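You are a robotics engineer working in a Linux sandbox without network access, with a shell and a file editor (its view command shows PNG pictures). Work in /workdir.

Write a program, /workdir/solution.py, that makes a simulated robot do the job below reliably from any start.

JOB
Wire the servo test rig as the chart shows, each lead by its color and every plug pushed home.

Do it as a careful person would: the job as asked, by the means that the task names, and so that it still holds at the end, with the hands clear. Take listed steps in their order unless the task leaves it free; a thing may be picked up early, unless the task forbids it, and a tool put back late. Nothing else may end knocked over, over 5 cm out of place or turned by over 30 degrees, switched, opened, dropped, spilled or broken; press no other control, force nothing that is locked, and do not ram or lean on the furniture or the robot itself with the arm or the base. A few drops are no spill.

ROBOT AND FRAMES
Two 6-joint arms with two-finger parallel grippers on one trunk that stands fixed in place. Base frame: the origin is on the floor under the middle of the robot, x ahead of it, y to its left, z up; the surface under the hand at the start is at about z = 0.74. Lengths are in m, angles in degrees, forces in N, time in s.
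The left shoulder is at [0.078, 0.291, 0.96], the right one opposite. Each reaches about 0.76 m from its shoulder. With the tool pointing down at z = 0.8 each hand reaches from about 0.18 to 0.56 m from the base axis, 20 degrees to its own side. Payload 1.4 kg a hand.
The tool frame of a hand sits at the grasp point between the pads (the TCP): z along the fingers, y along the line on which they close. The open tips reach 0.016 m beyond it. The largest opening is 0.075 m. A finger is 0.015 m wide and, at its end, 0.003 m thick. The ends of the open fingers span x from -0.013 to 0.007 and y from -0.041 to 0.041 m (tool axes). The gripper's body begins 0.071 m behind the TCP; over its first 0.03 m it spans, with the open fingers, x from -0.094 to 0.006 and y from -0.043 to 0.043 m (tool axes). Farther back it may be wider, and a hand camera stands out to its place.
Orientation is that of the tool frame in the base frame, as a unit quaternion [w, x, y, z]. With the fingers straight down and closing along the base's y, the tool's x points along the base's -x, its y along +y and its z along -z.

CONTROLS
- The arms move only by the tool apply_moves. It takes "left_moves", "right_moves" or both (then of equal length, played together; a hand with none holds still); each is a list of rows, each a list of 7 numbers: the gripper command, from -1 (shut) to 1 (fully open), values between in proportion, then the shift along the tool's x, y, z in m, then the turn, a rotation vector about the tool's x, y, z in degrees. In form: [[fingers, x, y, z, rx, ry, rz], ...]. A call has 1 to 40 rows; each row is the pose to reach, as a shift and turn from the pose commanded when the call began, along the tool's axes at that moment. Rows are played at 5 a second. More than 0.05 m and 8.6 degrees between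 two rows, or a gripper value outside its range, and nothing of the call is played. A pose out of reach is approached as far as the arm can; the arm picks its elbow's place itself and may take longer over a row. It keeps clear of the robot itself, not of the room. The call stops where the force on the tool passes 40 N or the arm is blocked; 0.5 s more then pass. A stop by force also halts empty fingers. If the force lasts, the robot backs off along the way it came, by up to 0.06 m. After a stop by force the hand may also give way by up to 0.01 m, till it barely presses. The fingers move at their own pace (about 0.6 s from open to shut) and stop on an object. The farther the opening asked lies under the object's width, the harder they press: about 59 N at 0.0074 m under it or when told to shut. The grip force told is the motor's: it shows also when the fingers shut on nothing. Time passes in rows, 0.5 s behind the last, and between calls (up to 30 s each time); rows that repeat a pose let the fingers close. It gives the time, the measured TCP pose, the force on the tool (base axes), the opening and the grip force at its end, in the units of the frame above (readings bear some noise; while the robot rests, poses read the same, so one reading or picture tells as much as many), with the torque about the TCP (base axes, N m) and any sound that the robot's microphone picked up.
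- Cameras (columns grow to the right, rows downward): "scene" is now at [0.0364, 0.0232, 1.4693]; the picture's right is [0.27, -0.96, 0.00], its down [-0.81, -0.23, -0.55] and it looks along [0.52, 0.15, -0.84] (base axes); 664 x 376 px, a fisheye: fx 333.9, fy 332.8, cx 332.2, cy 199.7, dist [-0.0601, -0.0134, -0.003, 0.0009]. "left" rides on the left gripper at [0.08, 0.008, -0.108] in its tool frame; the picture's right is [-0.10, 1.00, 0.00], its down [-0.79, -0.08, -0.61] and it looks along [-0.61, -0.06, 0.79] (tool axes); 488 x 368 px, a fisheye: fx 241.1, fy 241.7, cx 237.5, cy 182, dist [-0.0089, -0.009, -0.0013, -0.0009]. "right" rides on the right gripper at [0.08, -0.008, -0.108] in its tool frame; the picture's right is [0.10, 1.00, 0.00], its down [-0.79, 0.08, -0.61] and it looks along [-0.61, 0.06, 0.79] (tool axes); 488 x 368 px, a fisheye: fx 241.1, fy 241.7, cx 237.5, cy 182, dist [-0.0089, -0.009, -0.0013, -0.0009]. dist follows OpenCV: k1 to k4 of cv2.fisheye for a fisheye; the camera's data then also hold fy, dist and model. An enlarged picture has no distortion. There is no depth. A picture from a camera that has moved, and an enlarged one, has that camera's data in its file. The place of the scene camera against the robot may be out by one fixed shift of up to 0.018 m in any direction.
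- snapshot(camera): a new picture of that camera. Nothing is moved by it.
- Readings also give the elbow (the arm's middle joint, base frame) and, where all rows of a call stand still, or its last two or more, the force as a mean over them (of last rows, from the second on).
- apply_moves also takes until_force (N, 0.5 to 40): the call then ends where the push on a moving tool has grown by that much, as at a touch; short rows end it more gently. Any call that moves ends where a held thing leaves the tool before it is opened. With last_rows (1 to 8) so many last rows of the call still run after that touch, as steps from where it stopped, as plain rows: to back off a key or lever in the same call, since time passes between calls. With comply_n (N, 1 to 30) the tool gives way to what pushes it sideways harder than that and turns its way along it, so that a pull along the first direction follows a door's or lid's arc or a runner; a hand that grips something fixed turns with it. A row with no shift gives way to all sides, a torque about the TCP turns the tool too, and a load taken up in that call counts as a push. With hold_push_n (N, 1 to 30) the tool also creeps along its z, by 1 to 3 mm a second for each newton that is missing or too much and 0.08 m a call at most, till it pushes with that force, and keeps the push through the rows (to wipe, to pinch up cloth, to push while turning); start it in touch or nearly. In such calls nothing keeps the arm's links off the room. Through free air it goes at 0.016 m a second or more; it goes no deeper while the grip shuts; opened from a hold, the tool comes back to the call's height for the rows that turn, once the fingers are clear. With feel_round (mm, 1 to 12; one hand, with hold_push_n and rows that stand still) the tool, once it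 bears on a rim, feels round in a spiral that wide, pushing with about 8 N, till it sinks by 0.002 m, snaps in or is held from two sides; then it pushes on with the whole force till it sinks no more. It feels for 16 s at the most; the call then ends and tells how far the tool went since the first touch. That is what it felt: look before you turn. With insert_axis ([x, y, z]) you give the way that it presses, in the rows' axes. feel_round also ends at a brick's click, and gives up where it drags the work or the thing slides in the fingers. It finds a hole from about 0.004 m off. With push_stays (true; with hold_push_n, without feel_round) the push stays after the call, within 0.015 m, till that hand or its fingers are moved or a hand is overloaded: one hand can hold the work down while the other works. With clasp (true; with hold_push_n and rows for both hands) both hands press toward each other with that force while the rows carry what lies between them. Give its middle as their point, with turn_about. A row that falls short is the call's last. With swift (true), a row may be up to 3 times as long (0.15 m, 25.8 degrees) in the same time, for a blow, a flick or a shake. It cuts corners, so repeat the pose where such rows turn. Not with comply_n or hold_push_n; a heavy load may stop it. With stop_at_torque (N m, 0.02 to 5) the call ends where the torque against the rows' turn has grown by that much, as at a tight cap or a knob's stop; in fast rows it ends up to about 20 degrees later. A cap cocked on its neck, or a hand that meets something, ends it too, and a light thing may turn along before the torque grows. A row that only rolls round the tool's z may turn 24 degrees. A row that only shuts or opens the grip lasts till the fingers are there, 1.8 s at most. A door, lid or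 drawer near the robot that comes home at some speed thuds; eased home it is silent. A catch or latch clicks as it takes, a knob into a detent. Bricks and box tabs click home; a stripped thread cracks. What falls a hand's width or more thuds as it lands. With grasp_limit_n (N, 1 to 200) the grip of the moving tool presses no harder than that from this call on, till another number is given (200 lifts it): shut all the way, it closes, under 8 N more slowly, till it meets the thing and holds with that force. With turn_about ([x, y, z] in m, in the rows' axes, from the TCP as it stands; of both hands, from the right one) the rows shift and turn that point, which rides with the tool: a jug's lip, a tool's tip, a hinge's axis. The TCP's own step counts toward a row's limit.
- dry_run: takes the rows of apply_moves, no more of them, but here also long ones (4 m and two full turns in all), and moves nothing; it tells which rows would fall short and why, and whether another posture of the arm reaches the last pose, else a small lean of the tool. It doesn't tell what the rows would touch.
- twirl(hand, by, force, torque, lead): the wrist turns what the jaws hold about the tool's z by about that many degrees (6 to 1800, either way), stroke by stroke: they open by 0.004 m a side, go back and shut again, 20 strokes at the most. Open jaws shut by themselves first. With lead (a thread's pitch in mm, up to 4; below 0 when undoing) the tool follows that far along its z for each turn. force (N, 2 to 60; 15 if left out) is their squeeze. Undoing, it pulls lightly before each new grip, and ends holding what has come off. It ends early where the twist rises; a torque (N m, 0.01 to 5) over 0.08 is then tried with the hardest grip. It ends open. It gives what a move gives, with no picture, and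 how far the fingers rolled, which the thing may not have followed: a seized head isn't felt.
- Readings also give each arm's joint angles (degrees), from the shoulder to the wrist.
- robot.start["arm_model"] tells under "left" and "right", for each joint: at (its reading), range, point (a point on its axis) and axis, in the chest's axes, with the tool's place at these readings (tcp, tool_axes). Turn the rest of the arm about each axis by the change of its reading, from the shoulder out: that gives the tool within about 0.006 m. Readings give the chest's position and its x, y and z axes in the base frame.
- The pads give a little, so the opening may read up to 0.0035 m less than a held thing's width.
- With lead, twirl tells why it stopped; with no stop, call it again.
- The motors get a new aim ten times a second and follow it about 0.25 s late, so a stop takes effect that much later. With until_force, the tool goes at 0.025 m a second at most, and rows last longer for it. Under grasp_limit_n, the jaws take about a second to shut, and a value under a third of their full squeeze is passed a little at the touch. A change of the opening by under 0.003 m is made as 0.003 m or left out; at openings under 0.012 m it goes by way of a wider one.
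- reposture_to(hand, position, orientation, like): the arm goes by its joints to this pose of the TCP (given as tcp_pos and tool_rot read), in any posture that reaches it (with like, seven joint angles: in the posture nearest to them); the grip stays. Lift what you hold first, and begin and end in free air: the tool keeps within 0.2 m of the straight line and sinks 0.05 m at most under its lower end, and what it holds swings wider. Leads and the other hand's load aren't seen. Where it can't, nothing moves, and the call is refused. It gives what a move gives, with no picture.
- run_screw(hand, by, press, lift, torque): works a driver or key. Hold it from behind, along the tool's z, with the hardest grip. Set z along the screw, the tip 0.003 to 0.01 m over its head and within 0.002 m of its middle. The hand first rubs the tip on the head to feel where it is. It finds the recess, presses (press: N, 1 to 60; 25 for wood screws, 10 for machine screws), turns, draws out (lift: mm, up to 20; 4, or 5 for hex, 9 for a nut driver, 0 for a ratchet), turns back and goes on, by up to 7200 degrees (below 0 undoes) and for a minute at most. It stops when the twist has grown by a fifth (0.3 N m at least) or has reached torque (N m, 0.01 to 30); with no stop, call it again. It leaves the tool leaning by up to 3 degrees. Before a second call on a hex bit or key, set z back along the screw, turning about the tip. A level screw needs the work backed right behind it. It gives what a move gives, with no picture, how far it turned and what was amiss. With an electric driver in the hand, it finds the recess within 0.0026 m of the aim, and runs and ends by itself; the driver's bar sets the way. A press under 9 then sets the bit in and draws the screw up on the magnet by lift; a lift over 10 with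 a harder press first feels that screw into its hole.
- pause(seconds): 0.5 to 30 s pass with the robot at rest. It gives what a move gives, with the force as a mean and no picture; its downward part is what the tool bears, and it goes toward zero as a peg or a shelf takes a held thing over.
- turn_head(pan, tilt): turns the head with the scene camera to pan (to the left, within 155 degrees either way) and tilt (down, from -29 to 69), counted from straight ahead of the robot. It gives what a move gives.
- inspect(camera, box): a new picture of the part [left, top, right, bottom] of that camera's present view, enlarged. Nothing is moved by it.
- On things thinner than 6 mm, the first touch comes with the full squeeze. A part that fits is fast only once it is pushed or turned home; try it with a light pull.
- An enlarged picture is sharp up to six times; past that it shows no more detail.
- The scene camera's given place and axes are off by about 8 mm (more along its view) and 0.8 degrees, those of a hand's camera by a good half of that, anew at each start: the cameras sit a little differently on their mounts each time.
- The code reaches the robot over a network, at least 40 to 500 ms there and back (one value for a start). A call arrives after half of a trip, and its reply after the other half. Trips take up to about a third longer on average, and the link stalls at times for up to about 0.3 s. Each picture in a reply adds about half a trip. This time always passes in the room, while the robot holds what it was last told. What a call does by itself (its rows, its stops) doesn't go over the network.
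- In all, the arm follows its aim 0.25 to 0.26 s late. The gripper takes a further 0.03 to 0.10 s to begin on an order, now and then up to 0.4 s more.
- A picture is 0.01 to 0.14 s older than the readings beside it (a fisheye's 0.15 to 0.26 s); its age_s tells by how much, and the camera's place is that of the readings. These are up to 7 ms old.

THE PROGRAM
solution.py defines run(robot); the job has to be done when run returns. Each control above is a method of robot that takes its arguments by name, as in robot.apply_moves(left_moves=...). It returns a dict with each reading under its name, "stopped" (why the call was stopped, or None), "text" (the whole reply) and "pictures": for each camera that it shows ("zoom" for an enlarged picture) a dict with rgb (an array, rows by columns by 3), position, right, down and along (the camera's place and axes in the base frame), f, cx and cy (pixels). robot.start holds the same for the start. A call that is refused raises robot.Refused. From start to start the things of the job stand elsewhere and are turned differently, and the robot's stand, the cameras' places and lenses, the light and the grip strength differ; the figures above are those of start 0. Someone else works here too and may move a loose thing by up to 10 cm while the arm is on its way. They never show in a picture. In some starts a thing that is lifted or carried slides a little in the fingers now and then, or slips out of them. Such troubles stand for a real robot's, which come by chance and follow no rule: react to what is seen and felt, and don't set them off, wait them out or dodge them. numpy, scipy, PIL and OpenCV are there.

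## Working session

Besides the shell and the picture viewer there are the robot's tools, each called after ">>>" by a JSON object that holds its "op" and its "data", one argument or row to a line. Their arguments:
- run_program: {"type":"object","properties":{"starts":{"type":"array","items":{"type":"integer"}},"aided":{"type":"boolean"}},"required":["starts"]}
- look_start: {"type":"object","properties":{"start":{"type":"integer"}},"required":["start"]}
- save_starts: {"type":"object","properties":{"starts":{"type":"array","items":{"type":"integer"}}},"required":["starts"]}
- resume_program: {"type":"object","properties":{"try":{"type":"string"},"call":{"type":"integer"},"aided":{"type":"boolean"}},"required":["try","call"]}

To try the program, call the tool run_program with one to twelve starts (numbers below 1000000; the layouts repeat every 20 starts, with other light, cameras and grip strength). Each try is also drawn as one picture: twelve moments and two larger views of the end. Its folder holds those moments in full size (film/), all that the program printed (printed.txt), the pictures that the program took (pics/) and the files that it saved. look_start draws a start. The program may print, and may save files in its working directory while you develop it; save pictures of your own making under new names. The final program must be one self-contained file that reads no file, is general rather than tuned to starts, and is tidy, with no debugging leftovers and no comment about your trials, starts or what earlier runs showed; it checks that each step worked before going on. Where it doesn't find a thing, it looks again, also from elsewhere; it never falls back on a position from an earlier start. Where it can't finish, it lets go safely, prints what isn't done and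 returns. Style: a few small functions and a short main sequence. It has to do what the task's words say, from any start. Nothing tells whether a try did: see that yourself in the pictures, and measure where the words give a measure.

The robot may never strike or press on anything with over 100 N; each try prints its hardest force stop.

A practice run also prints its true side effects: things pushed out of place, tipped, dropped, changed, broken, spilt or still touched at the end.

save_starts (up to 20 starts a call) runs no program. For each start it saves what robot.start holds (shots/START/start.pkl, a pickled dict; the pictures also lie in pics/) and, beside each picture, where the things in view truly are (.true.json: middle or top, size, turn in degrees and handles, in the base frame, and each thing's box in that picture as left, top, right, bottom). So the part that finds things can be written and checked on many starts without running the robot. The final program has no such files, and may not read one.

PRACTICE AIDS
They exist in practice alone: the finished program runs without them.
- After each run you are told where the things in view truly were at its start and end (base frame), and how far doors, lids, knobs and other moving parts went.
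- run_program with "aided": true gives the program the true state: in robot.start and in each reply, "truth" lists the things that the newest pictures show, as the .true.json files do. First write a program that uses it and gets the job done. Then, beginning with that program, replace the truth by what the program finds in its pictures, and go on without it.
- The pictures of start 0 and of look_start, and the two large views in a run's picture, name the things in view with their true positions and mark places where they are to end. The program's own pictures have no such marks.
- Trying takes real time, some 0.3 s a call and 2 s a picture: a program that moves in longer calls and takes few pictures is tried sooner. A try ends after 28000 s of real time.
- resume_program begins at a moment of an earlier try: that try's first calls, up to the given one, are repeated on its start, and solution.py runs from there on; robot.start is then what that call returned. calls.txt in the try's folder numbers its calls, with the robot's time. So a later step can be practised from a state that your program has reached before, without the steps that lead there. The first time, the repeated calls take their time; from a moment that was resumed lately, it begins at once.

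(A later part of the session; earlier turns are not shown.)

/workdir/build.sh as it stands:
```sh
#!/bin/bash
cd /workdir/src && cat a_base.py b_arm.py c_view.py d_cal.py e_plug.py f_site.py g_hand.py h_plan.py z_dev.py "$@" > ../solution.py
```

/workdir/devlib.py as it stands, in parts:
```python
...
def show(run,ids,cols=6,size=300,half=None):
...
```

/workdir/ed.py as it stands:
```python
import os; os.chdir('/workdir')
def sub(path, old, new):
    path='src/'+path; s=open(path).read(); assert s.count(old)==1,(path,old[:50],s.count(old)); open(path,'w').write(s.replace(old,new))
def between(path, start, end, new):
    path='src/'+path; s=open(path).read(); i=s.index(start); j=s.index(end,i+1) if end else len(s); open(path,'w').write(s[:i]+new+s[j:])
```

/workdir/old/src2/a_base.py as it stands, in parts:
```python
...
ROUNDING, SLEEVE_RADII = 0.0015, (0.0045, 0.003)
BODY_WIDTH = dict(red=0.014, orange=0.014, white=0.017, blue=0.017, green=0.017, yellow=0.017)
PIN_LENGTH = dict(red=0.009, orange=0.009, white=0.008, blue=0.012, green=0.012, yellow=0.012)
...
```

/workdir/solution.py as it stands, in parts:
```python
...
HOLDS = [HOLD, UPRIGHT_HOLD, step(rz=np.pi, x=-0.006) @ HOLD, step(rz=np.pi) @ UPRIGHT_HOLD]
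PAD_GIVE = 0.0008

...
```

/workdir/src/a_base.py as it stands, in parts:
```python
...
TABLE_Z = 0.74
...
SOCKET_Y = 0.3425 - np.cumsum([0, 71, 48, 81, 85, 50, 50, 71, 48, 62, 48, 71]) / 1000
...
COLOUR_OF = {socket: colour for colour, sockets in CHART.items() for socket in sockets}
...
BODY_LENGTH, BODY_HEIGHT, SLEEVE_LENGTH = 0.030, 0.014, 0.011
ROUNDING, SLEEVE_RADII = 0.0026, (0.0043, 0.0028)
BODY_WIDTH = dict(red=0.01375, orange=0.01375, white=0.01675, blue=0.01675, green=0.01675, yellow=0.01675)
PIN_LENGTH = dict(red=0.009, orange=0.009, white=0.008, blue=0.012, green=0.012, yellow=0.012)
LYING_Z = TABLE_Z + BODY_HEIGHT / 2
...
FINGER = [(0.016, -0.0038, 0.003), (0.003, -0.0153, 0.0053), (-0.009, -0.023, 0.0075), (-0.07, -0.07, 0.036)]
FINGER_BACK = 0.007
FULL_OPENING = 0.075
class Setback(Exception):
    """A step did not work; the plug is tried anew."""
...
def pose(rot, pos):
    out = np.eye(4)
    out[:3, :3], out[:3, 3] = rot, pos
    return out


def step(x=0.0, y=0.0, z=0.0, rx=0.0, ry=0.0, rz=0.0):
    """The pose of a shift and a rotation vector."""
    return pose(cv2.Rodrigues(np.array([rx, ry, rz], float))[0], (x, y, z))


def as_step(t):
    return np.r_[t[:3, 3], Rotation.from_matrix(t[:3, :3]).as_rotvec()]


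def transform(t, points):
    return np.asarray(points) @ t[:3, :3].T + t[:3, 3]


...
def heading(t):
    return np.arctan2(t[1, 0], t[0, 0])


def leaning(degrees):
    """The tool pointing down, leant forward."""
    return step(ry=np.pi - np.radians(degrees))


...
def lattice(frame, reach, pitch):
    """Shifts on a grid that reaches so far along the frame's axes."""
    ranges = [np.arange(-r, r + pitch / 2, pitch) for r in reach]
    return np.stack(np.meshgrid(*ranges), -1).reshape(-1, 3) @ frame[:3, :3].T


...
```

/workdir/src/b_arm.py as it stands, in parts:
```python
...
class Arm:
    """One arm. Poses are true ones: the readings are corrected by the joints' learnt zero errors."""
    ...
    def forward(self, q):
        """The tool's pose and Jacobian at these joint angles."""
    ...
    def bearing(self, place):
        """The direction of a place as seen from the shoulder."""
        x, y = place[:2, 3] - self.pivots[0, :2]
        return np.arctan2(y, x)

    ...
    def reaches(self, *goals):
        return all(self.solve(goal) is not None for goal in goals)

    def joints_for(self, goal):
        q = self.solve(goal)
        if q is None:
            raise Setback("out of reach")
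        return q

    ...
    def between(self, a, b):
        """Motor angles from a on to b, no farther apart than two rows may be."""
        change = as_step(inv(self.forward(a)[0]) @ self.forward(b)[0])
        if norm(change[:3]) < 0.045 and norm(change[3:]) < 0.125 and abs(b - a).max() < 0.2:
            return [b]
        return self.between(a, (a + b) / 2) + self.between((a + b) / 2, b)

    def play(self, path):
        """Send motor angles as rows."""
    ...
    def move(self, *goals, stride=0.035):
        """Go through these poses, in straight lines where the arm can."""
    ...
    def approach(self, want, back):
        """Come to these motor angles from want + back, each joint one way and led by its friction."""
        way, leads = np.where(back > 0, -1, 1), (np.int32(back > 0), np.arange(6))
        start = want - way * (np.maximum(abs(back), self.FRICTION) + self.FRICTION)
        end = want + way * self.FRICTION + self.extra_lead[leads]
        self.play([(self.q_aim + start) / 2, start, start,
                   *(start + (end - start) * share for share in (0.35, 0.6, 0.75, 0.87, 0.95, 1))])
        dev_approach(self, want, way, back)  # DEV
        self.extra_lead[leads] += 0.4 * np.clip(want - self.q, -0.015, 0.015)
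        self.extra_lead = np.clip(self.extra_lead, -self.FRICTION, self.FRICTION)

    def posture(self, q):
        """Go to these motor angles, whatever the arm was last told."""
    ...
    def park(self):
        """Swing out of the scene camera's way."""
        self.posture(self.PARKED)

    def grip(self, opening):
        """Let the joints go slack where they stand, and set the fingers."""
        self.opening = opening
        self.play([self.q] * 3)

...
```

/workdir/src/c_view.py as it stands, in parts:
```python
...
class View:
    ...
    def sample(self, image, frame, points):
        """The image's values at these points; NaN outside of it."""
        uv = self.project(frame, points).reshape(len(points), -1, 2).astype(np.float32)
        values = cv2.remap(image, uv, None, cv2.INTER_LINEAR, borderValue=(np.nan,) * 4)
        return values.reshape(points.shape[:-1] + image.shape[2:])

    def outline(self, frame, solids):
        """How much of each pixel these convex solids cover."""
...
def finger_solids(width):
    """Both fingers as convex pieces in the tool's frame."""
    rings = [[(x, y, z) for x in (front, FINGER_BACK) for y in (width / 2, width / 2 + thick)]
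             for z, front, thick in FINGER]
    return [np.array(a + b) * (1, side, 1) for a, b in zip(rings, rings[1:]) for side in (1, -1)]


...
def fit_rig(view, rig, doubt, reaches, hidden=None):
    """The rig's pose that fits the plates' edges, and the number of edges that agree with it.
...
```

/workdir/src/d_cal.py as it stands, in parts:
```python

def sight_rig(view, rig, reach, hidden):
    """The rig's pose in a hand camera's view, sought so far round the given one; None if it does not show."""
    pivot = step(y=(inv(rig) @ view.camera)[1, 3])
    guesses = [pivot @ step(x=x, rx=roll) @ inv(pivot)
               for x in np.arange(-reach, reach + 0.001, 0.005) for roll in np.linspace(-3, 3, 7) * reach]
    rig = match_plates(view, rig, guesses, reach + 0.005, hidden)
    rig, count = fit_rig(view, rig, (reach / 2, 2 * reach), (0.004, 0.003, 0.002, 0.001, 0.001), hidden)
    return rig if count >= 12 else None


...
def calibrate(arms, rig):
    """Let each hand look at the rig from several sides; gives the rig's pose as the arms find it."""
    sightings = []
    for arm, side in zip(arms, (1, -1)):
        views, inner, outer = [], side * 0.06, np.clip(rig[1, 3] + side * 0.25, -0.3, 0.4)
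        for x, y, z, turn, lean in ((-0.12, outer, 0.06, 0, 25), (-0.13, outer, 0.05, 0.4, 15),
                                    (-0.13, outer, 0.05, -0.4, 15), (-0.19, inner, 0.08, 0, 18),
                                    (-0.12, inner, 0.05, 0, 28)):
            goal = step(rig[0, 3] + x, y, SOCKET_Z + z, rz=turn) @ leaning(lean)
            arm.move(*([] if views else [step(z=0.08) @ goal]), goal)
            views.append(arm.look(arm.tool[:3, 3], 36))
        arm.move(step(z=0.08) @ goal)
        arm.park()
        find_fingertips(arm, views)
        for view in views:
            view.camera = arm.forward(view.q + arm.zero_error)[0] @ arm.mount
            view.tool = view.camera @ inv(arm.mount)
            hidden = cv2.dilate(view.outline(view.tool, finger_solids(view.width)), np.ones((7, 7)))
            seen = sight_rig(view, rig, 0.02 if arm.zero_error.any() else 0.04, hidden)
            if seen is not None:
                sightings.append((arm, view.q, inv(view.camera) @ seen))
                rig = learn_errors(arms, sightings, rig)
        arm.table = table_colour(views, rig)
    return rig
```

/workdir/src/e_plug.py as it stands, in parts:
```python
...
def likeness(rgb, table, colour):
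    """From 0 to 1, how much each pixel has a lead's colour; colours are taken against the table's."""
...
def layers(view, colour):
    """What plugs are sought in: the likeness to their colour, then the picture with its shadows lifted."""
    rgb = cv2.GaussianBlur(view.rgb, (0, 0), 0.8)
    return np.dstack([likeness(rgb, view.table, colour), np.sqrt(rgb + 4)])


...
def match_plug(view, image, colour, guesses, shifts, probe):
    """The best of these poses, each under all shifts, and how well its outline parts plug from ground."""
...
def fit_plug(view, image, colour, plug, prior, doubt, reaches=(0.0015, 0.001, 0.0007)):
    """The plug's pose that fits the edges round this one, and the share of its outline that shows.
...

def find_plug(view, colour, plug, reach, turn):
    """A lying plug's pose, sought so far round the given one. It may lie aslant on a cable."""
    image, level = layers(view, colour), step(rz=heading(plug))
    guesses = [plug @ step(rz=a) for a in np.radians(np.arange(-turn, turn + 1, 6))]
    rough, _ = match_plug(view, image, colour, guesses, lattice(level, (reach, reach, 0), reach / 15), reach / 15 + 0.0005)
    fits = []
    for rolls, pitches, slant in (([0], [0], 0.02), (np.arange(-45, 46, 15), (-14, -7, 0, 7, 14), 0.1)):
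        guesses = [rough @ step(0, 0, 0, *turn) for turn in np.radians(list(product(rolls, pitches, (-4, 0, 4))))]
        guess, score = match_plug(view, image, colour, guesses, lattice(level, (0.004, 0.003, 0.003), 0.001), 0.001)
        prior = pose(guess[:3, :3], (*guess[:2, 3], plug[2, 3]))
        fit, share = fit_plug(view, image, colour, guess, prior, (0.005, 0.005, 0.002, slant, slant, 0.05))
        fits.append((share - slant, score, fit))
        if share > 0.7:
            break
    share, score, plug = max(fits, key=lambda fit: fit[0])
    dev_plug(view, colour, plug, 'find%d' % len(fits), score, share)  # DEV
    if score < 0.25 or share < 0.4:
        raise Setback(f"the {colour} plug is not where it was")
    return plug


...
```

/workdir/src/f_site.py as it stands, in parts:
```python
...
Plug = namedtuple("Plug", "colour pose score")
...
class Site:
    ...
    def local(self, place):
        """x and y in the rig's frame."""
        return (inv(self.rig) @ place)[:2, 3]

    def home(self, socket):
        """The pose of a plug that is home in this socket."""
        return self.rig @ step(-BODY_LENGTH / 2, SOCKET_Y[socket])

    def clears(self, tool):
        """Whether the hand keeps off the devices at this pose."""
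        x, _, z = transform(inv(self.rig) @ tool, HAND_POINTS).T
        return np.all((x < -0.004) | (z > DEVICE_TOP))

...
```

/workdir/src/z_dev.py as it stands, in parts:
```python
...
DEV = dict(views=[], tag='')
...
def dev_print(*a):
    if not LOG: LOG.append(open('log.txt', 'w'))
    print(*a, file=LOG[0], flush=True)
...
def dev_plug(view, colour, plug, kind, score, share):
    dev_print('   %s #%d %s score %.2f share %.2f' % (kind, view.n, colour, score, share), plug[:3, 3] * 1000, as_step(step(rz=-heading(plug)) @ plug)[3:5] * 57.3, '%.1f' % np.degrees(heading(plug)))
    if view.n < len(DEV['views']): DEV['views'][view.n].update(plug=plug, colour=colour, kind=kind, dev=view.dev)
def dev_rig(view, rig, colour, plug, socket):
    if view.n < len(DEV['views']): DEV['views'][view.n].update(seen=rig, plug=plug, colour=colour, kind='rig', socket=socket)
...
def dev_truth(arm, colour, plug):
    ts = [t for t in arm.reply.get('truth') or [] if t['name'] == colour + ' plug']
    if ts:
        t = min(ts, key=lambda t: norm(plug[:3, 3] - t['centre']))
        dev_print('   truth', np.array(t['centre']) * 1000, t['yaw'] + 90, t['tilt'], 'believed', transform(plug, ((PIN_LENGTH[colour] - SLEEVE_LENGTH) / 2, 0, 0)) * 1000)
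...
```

```bash
cd /workdir && cat > tmp/e5.py <<'E'
from ed import *
sub('a_base.py','dict(red=0.01375, orange=0.01375, white=0.01675, blue=0.01675, green=0.01675, yellow=0.01675)','dict(red=0.014, orange=0.014, white=0.017, blue=0.017, green=0.017, yellow=0.017)')
sub('g_hand.py','PAD_GIVE = 0.0008','PAD_GIVE = 0.0011')
between('e_plug.py','def find_plug(',None,'''def rough_plug(view, image, colour, plug, reach, turn):
    """The plug moved along the table, and turned by so many degrees at most, to where it matches best."""
    guesses = [step(*plug[:3, 3], rz=a) @ step(*-plug[:3, 3]) @ plug for a in np.radians(np.arange(-turn, turn + 1, 6))]
    shifts = lattice(step(rz=heading(plug)), (reach, reach, 0), reach / 15)
    return match_plug(view, image, colour, guesses, shifts, reach / 15 + 0.0005)[0]


def fine_plug(view, image, colour, rough, slants, slack):
    """The fit to the best of these rolls and pitches of a rough pose, and its merit from 0 to 1."""
    guesses = [rough @ step(rz=turn) @ step(ry=pitch) @ step(rx=roll)
               for roll, pitch in np.radians(list(slants)) for turn in (-0.06, 0, 0.06)]
    shifts = lattice(step(rz=heading(rough)), (0.004, 0.003, 0.003), 0.001)
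    guess, score = match_plug(view, image, colour, guesses, shifts, 0.001)
    prior = pose(guess[:3, :3], (*guess[:2, 3], rough[2, 3]))
    plug, share = fit_plug(view, image, colour, guess, prior, (0.005, 0.005, 0.002, slack, slack, 0.05))
    dev_plug(view, colour, plug, 'find%.2f' % slack, score, share)  # DEV
    return (score + share) / 2 - slack - 20 * max(rough[2, 3] - plug[2, 3] - 0.004, 0), plug


def find_plug(view, colour, plug):
    """The pose of a plug near this one, seen from above. It may lie aslant on a cable, or on its side."""
    image = layers(view, colour)
    rough = rough_plug(view, image, colour, plug, 0.03, 24)
    rolls = range(-45, 46, 15) if BODY_WIDTH[colour] == BODY_HEIGHT else range(-75, 91, 15)
    merit, plug = max(fine_plug(view, image, colour, rough, [(0, 0)], 0.02),
                      fine_plug(view, image, colour, step(z=0.002) @ rough, product(rolls, range(-14, 15, 7)), 0.1),
                      key=lambda fit: fit[0])
    dev_plug(view, colour, plug, 'chosen', merit, 0)  # DEV
    if merit < 0.4:
        raise Setback(f"the {colour} plug is not where it was")
    return plug


def refind_plug(view, colour, plug):
    """The pose of a plug that was found here just now, seen from close by."""
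    image = layers(view, colour)
    merit, plug = fine_plug(view, image, colour, rough_plug(view, image, colour, plug, 0.008, 6), [(0, 0)], 0.02)
    if merit < 0.35:
        raise Setback(f"the {colour} plug has moved")
    return plug


def held_edges(view, colour, plug, rise):
    """How sharp a held plug's front and rear outlines are, if they lie so far above this pose's."""
    def strip(image, way, columns):
        corner = way * np.array([BODY_LENGTH / 2 - ROUNDING, 0, BODY_HEIGHT / 2 - ROUNDING])
        x, _, z = transform(inv(plug), view.camera[:3, 3]) - corner
        up = np.array([z, 0, -x]) / np.hypot(x, z)
        points = corner + (way * ROUNDING + rise)[:, None, None] * up + np.outer(columns, (0, 1, 0))
        return np.nan_to_num(view.sample(image, plug, points)).mean(1)

    def sharpness(way, columns):
        light = strip(view.rgb, way, columns)
        return norm(gaussian_filter1d(light, 2, axis=0, order=1), axis=1) / (norm(light, axis=1) + 30)

    front = sharpness(1, np.linspace(-0.004, 0.004, 17))
    like, beside = likeness(view.rgb, view.table, colour), BODY_WIDTH[colour] / 2 - np.linspace(0.002, 0.0035, 7)
    rear = [sharpness(-1, columns) * gaussian_filter1d(strip(like, -1, columns), 8, order=1) for columns in (beside, -beside)]
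    return np.maximum([front - gaussian_filter1d(front, 10), 20 * np.max(rear, axis=0)], 0.002)


def find_hold(views, colour, hold):
    """The tool's pose in the frame of the plug that it holds. The plug's edges are those that all views share."""
    rise, heel = np.arange(-0.009, 0.009, 0.0001), step(-BODY_LENGTH / 2, 0, -BODY_HEIGHT / 2)
    edges = np.prod([held_edges(view, colour, view.tool @ inv(hold), rise) for view in views], axis=0)
    front, rear = rise[np.argmax(edges * np.exp(-(rise / 0.006) ** 2), axis=1)]
    x, _, z = (hold @ inv(views[0].tool) @ views[0].camera)[:3, 3]
    slide = step(*np.array([z, 0, -x]) * rear / np.hypot(x, z)) @ heel @ step(ry=(rear - front) / 0.023) @ inv(heel)
    for view in views: view.dev = dict(found=[]); dev_plug(view, colour, view.tool @ inv(hold) @ slide, 'hold', front * 1000, rear * 1000)  # DEV
    return inv(slide) @ hold
''')
sub('c_view.py','''def sight_rig(view, rig, reach, hidden):
    """The rig's pose in a hand camera's view, sought so far round the given one; None if it does not show."""''','''def sight_rig(view, rig, reach, hidden, least):
    """The rig's pose in a hand camera's view, sought so far round the given one; None if too few edges show."""''')
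sub('c_view.py','return rig if count >= 12 else None','return rig if count >= least else None')
sub('d_cal.py','else 0.04, hidden)','else 0.04, hidden, 12)')
sub('b_arm.py','np.clip(self.extra_lead, -self.FRICTION, self.FRICTION)','np.clip(self.extra_lead, -self.FRICTION, 0.025)')
sub('b_arm.py','''        self.posture(self.PARKED)
''','''        try:
            self.posture(self.PARKED)
        except Setback:
            self.play([np.r_[self.q[0], self.PARKED[1:]], self.PARKED])
''')
E
python3 tmp/e5.py && cat > src/g_hand.py <<'E'


# ---------------------------------------------------------------- handling plugs

def holding(lean, x):
    """The tool in a plug's frame, leaning so far, with its fingertips at x along the plug."""
    low = max(FINGER_BACK * np.sin(np.radians(lean)), FINGER[0][1] * np.sin(np.radians(lean)))
    return step(x, 0, low - 0.0033) @ leaning(lean) @ step(z=-FINGER[0][0])


HOLD = holding(32, -0.0055)             # for plugging in: the slanting fingers clear the devices
HOLDS = [HOLD] + [step(rz=turn) @ holding(lean, 0) for turn, lean in (
    (0, 8), (np.pi, 32), (np.pi, 8), (0, -18), (np.pi, -18))]
PAD_GIVE = 0.0011


def unrolled(plug):
    return step(*plug[:3, 3], rz=heading(plug)) @ step(ry=-np.arcsin(plug[2, 0]))


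def look_at(arm, plug, hold):
    """Hover over a plug with the fingers half open; gives the plug's pose."""
    arm.opening = BODY_WIDTH[plug.colour] + 0.018
    above = step(z=0.05) @ plug.pose @ hold
    leans = (0.35, 0.17) if hold[2, 2] > -0.9 else ()
    hover = next((above @ step(ry=lean) for lean in leans if arm.reaches(above @ step(ry=lean))), above)
    arm.move(step(z=0.1) @ hover, hover)
    return find_plug(arm.look(plug.pose[:3, 3], 24), plug.colour, plug.pose)


def take(arm, colour, place, hold):
    """Bring the fingers round a plug and shut them; gives the tool's pose in its frame."""
    def miss():
        return as_step(inv(unrolled(place)) @ arm.tool @ inv(hold))

    arm.move(step(z=0.025) @ unrolled(place) @ hold)
    first = place
    for count in range(12):
        goal = step(z=0 if count else 0.007) @ unrolled(place) @ hold
        want = arm.joints_for(goal)
        with suppress(Setback):
            arm.approach(want, arm.joints_for(step(z=0.015) @ goal) - want)
        room = np.array([0.002, 0.003, 0.0016, 0.1, 0.1, 0.1]) * (1 + count / 15)
        if count % 4 == 0 or np.all(abs(miss()) < room):
            place = refind_plug(arm.look(place[:3, 3], 16), colour, step(z=first[2, 3] - place[2, 3]) @ place)
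            dev_print('   pick miss', count, miss() * U)  # DEV
            if np.all(abs(miss()) < room):
                arm.grip(0)
                return step(*miss() * (1, 0, 1, 0, 1, 0)) @ hold        # the pads centre the plug
    raise Setback(f"the fingers do not get round the {colour} plug")


def pick(site, arm, plug, hold):
    """Take hold of a loose plug."""
    hold = take(arm, plug.colour, look_at(arm, plug, hold), hold)
    dev_print('   width', arm.width); dev_truth(arm, plug.colour, arm.tool @ inv(hold))  # DEV
    if abs(arm.width + PAD_GIVE - BODY_WIDTH[plug.colour]) < 0.0012:
        arm.hold = hold
        return
    if abs(arm.width + PAD_GIVE - BODY_HEIGHT) < 0.0008:
        roll_over(site, arm, hold, (-1) ** site.setbacks[plug.colour])
    raise Setback(f"the {plug.colour} plug does not sit right in the fingers")


def roll_over(site, arm, hold, way):
    """Tip a plug that lay on its side, so that it falls onto a broad face when it is let go."""
    for roll in np.array([1, -1, 0.8, -0.8]) * way:
        goal = step(z=0.012) @ arm.tool @ inv(hold) @ step(rx=roll) @ hold
        if arm.reaches(goal, step(z=0.03) @ goal) and site.clears(goal):
            dev_print('   ROLL', roll)  # DEV
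            arm.move(step(z=0.04) @ arm.tool, step(z=0.03) @ goal, goal)
            return


def carry(site, arm, goal, height):
    """Take the tool to a pose along the row of devices, so high that its plug's cable clears the others."""
    def aloft(x, y):
        place = site.rig @ step(np.clip(x, -0.16, -0.11), y)
        return step(*place[:2, 3], TABLE_Z + height, rz=arm.bearing(place)) @ leaning(20 + 120 * height)

    here, there = site.local(arm.tool), site.local(goal)
    arm.move(step(z=0.03) @ arm.tool, aloft(*0.8 * here + 0.2 * there), aloft(*there), step(z=0.03) @ goal, goal,
             stride=0.025)


def lay_down(site, arm):
    """Lower the held plug onto the table, clear of the devices; nearer to the shoulder if the arm needs that."""
    plug = arm.tool @ inv(arm.hold)
    x, y, z = plug[:3, 3] + site.rig[:3, 0] * min(-0.07 - site.local(plug)[0], 0)
    here, easy = np.array([x, y, heading(plug)]), np.array([0.38, arm.pivots[0, 1] / 2, heading(inv(arm.hold @ HOLD))])
    for share in (0, 0.15, 0.4, 1):
        x, y, turn = here + share * (easy - here)
        above, near, down = (step(x, y, height, rz=turn) @ arm.hold for height in (z, LYING_Z + 0.008, LYING_Z - 0.002))
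        with suppress(Setback):
            if arm.reaches(down):
                arm.move(above, near, stride=0.02)
                arm.move(down, stride=0.004)
        if (arm.tool @ inv(arm.hold))[2, 3] < LYING_Z + 0.015 or arm.width < 0.005:
            return


def let_go(site, arm):
    """Lay down what the hand holds, and park the arm."""
    if arm.hold is not None and arm.width > 0.005:
        lay_down(site, arm)
        dev_print('   laid', (arm.tool @ inv(arm.hold))[:3, 3] * 1000)  # DEV
    arm.hold = None
    with suppress(Setback):
        arm.grip(min(arm.width + 0.012, FULL_OPENING))
    with suppress(Setback):
        arm.move(step(z=0.04) @ arm.tool @ step(z=-0.01), stride=0.015)
    with suppress(Setback):
        arm.move(step(z=0.1) @ arm.tool @ step(ry=-0.2))
    arm.park()


class Insertion:
    """A held plug on its way into a socket."""
    SWING = np.radians(1.5)          # the last millimetres are a swing of the wrist alone

    def __init__(self, site, arm, socket):
        self.site, self.arm, self.socket, self.rig = site, arm, socket, site.rig
        self.colour = COLOUR_OF[socket]
        self.pin = PIN_LENGTH[self.colour]

    @property
    def mouth(self):
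        return self.rig @ step(y=SOCKET_Y[self.socket])

    @property
    def tip(self):
        """The pin's tip in the tool's frame."""
        return inv(self.arm.hold) @ step(x=BODY_LENGTH / 2 + self.pin)

    @property
    def depth(self):
        return self.offset(self.arm.q)[0]

    def tool_at(self, offset):
        """The tool's pose that puts the pin's tip at this offset from the socket's mouth."""
        return self.mouth @ step(*offset) @ inv(self.tip)

    def offset(self, q):
        """The pin's tip from the socket's mouth at these motor angles."""
        return (inv(self.mouth) @ self.arm.forward(q + self.arm.zero_error)[0] @ self.tip)[:3, 3]

    def over_table(self, back=0.125, lean=10):
        """A pose in front of the socket where the camera sees the plug against the table."""
        place = self.site.home(self.socket) @ step(-back, 0, 0.04)
        return step(*place[:3, 3], rz=self.arm.bearing(place) / 2) @ leaning(lean)

    def check_hold(self):
        """See how the plug sits in the fingers, against two backgrounds."""
        arm, views = self.arm, []
        for goal in (self.over_table(), self.over_table(0.1, 4)):
            arm.move(goal)
            views.append(arm.look(transform(arm.tool @ inv(arm.hold), (0, 0, 0)), 15))
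        if arm.width < 0.01:
            raise Setback(f"the {self.colour} plug has slipped out")
        arm.hold = find_hold(views, self.colour, arm.hold)
        dev_print('   hold', as_step(arm.hold @ inv(HOLD)) * U, arm.width); dev_truth(arm, self.colour, arm.tool @ inv(arm.hold))  # DEV
        if np.any(abs(as_step(arm.hold @ inv(HOLD))) > (0.007, 0.003, 0.005, 0.1, 0.17, 0.1)):
            raise Setback(f"the {self.colour} plug has slid in the fingers")

    def hidden(self, view):
        """The part of the picture that fingers and plugs cover."""
        box = lattice(np.eye(4), (1, 1, 1), 2)
        body, pin = box * (0.017, 0.009, 0.0075), box * (0.001, 0.006, 0.004)
        held = np.r_[transform(inv(self.arm.hold), body), transform(self.tip, pin)]
        seated = [box * (0.016, 0.008, 0.0065) + (-0.016, SOCKET_Y[socket], 0) for socket in self.site.seated]
        hand = cv2.dilate(view.outline(view.tool, finger_solids(view.width) + [held]), np.ones((7, 7)))
        return hand | view.outline(self.rig, seated)

    def look(self):
        """Find the socket anew."""
        view = self.arm.look(transform(self.arm.tool @ self.tip, (-0.01, 0, 0)), 23)
        rig, count = fit_rig(view, self.rig, (0.002, 0.004), (0.003, 0.002, 0.001, 0.001), self.hidden(view))
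        self.rig = rig if count >= 4 else self.rig
        dev_print('   tip', self.offset(self.arm.q) * 1000); dev_rig(view, self.rig, self.colour, self.arm.tool @ inv(self.arm.hold), self.socket)  # DEV

    def face(self):
        """Go in front of the socket and find the rig from there."""
        for back, up in ((0.06, 0.015), (0.03, 0.003)):
            self.arm.move(self.tool_at((-back, 0, up)))
            view = self.arm.look(self.arm.tool[:3, 3], 36)
            seen = sight_rig(view, self.rig, 0.01 if self.rig is self.site.rig else 0.005, self.hidden(view), 7)
            self.rig = self.rig if seen is None else seen
            dev_rig(view, self.rig, self.colour, self.arm.tool @ inv(self.arm.hold), self.socket)  # DEV
        if self.rig is self.site.rig:
            raise Setback("the sockets do not show")

    def touch(self):
        """The motor angles at which the wrist's swing brings the pin to the plate."""
        swing = self.SWING * np.eye(6)[Arm.WRIST]
        near, far = self.offset(self.arm.q - swing)[0], self.depth
        return self.arm.q + swing * far / (near - far)

    def stand_off(self, aim, swing):
        """Stand so that a swing of this size would bring the pin to a point of the plate."""
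        want = self.arm.joints_for(self.tool_at((0, *aim)))
        back = self.arm.joints_for(self.tool_at((-0.02, *aim))) - want
        want[Arm.WRIST] += swing
        back[Arm.WRIST] = self.SWING
        self.arm.approach(want, back)
        dev_print('   line', np.degrees(want - self.arm.q), 'hit', self.offset(self.touch())[1:] * 1000)  # DEV

    def swing(self, beyond):
        """Swing the pin to the plate, and aim so many radians farther; gives the point that it meets."""
        arm, touch = self.arm, self.touch()
        point, end = self.offset(touch), arm.q_aim + touch - arm.q - beyond * np.eye(6)[Arm.WRIST]
        arm.play(list(np.linspace(arm.q_aim, end, 4)[1:]))
        dev_print('   swung to', point * 1000)  # DEV
        return point

    def feel_plate(self):
        """Touch the plate above the hole. That tells the pin's distance from the camera, which no picture does."""
        self.stand_off((0, 0.008), 2 * self.SWING)
        self.swing(1.7 * self.SWING)
        self.look()
        ray = (self.tip - self.arm.mount)[:3, 3]
        ray *= self.depth / (inv(self.mouth) @ self.arm.tool)[0, :3].dot(ray)
        dev_print('   FELT', self.arm.side, self.colour, self.offset(self.arm.q) * 1000)  # DEV
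        self.arm.hold = self.arm.hold @ step(*ray)
        if norm(ray) > 0.009:
            raise Setback(f"the {self.colour} plug does not meet the plate")

    def line_up(self, aim):
        """Stand so that the swing will meet this point of the plate."""
        def good():
            return np.all(abs(self.offset(self.touch())[1:] - aim) < np.array([0.0006, 0.0008]) * (1 + count / 10))

        for count in range(15):
            self.stand_off(aim, self.SWING)
            if good():
                self.look()
                if good():
                    return
        raise Setback(f"the {self.colour} plug does not line up")

    def pressing(self, offset, force):
        """Motor aims with which the soft joints press the pin straight in."""
        q = self.arm.joints_for(self.tool_at(offset))
        tool, jac = self.arm.forward(q + self.arm.zero_error)
        push, lever = force * self.rig[:3, 0], transform(self.mouth, offset) - tool[:3, 3]
        way = np.sign(self.arm.joints_for(self.tool_at(np.add(offset, (0.002, 0, 0)))) - q)
        return q + jac.T @ np.r_[push, np.cross(lever, push)] / Arm.STIFFNESS + 0.7 * way * Arm.FRICTION

    def press(self, start, most):
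        """Press the pin on from there, harder and harder, and ease off; tells whether the plug snapped home."""
        arm, (x, y, z) = self.arm, np.minimum(start, self.pin)
        ramp = [(np.interp(force, (2, most), (x, self.pin + 0.002)), force) for force in np.arange(2, most + 1, 2)]
        ramp += [ramp[-1], (self.pin, 0.6 * most), (self.pin, 0.3 * most), (self.pin, 2)]
        arm.heard = ""
        with suppress(Setback):
            arm.play([self.pressing((x, y, z), force) for x, force in ramp])
        dev_print('   pressed', most, self.offset(arm.q) * 1000, arm.heard); dev_truth(arm, self.colour, arm.tool @ inv(arm.hold))  # DEV
        self.look()
        dev_print('   RESULT', arm.side, self.colour, self.socket, most, 'snap' in arm.heard, 'aim', start[1:] * 1000, 'end', (self.offset(arm.q) - (self.pin, 0, 0)) * 1000)  # DEV
        return "snap" in arm.heard

    def draw_back(self):
        """Pull the pin straight off the plate, or out of the mouth."""
        x, y, z = self.offset(self.arm.q)
        self.arm.play([self.pressing((x - back, y, z), -force) for back, force in ((0.004, 4), (0.01, 8), (0.02, 8))])
        self.arm.move(self.tool_at((-0.05, y, z + 0.01)))


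def plug_in(site, arm, socket, height):
    """Put the held plug into a socket. Where it sticks short of home it is left for a new grip."""
    job = Insertion(site, arm, socket)
    carry(site, arm, job.over_table(), height)
    for aim in ((0, 0.0003), (0, 0.0003), (0, 0.0018), (0, -0.0012)):
        job.check_hold()
        job.face()
        job.feel_plate()
        job.line_up(aim)
        if job.press(job.swing(0.3 * job.SWING), 26) or job.depth > 0.003 and job.press(job.offset(arm.q), 32):
            site.wired.add(socket)
        if socket in site.wired or job.depth > 0.005:
            arm.hold = None
            return
        job.draw_back()
    raise Setback(f"the {job.colour} plug does not go in")


def press_in(site, arm, socket):
    """Grip a plug that sits in its socket, and press it home."""
    job, hold = Insertion(site, arm, socket), step(x=-0.002) @ HOLD
    place = look_at(arm, Plug(job.colour, site.home(socket) @ step(x=-0.002), 1), hold)
    if np.any(abs(as_step(inv(site.home(socket)) @ place)) > (0.015, 0.007, 0.01, 0.3, 0.3, 0.2)):
        raise Setback(f"the {job.colour} plug is not in its socket")
    arm.hold = take(arm, job.colour, place, hold)
    try:
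        job.look()
        if job.press(job.offset(arm.q), 30):
            site.wired.add(socket)
    finally:
        arm.hold = None
E
./build.sh; ./py - <<'E'
from devlib import *
for h in HOLDS: print(h[:3,3]*1000, transform(h,[(0.007,0,0.016),(-0.0038,0,0.016)])*1000 [:1] if 0 else '', (transform(h,[(0.007,0,0.016),(-0.0038,0,0.016)])*1000).ravel(), np.degrees(heading(inv(h@HOLD))), np.degrees(heading(h)))
E
```

```text
[-14.   0.  14.]  [-11.46   0.    -3.28  -2.3    0.     2.44] 0.0 180.0
[-3.   0.  13.5]  [-7.71  0.   -3.32  2.99  0.   -1.82] 0.0 180.0
[ 8. -0. 14.]  [ 5.46 -0.   -3.28 -3.7  -0.    2.44] -180.0 -7.016709298534876e-15
[ 3.  -0.  13.5]  [ 7.71 -0.   -3.32 -2.99  0.   -1.82] -180.0 -7.016709298534876e-15Traceback (most recent call last):
  File "/workdir/tmp/e5.py", line 75, in <module>
    sub('c_view.py','''def sight_rig(view, rig, reach, hidden):
    ~~~^^^^^^^^^^^^^^^^^^^^^^^^^^^^^^^^^^^^^^^^^^^^^^^^^^^^^^^^
        """The rig's pose in a hand camera's view, sought so far round the given one; None if it does not show."""''','''def sight_rig(view, rig, reach, hidden, least):
        ^^^^^^^^^^^^^^^^^^^^^^^^^^^^^^^^^^^^^^^^^^^^^^^^^^^^^^^^^^^^^^^^^^^^^^^^^^^^^^^^^^^^^^^^^^^^^^^^^^^^^^^^^^^^^^^^^^^^^^^^^^^^^^^^^^^^^^^^^^^^^^^^^^^^^^^^^^^^^^^^
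        """The rig's pose in a hand camera's view, sought so far round the given one; None if too few edges show."""''')
        ^^^^^^^^^^^^^^^^^^^^^^^^^^^^^^^^^^^^^^^^^^^^^^^^^^^^^^^^^^^^^^^^^^^^^^^^^^^^^^^^^^^^^^^^^^^^^^^^^^^^^^^^^^^^^^^^
  File "/workdir/ed.py", line 3, in sub
    path='src/'+path; s=open(path).read(); assert s.count(old)==1,(path,old[:50],s.count(old)); open(path,'w').write(s.replace(old,new))
                                                  ^^^^^^^^^^^^^^^
AssertionError: ('src/c_view.py', 'def sight_rig(view, rig, reach, hidden):\n    """Th', 0)
<stdin>:2: SyntaxWarning: 'int' object is not subscriptable; perhaps you missed a comma?
```

```bash
cd /workdir && grep -n -A2 "def sight_rig" src/*.py | cut -c1-170; grep -ls "def feel_plate" /tmp/bash_jobs.*/*/* /tmp/* 2>/dev/null | head; ls -t /tmp/bash_jobs.*/ | head -3; ls /tmp/bash_jobs.*/$(ls -t /tmp/bash_jobs.*/ | sed -n 2p)
```

```text
src/d_cal.py:3:def sight_rig(view, rig, reach, hidden):
src/d_cal.py-4-    """The rig's pose in a hand camera's view, sought so far round the given one; None if it does not show."""
src/d_cal.py-5-    pivot = step(y=(inv(rig) @ view.camera)[1, 3])
--
src/x_exp.py:31:def sight_rig(arm, rig, first):
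src/x_exp.py-32-    view = arm.look((0, 0, 0), 33)
src/x_exp.py-33-    hidden = cv2.dilate(view.outline(view.tool, finger_solids(view.width)), np.ones((5, 5)))
--
src/x_setup.py:31:def sight_rig(arm, rig, first):
src/x_setup.py-32-    view = arm.look((0, 0, 0), 33)
src/x_setup.py-33-    hidden = cv2.dilate(view.outline(view.tool, finger_solids(view.width)), np.ones((5, 5)))
0b3fbf04ed1e
0b3fbf04ed1e
```

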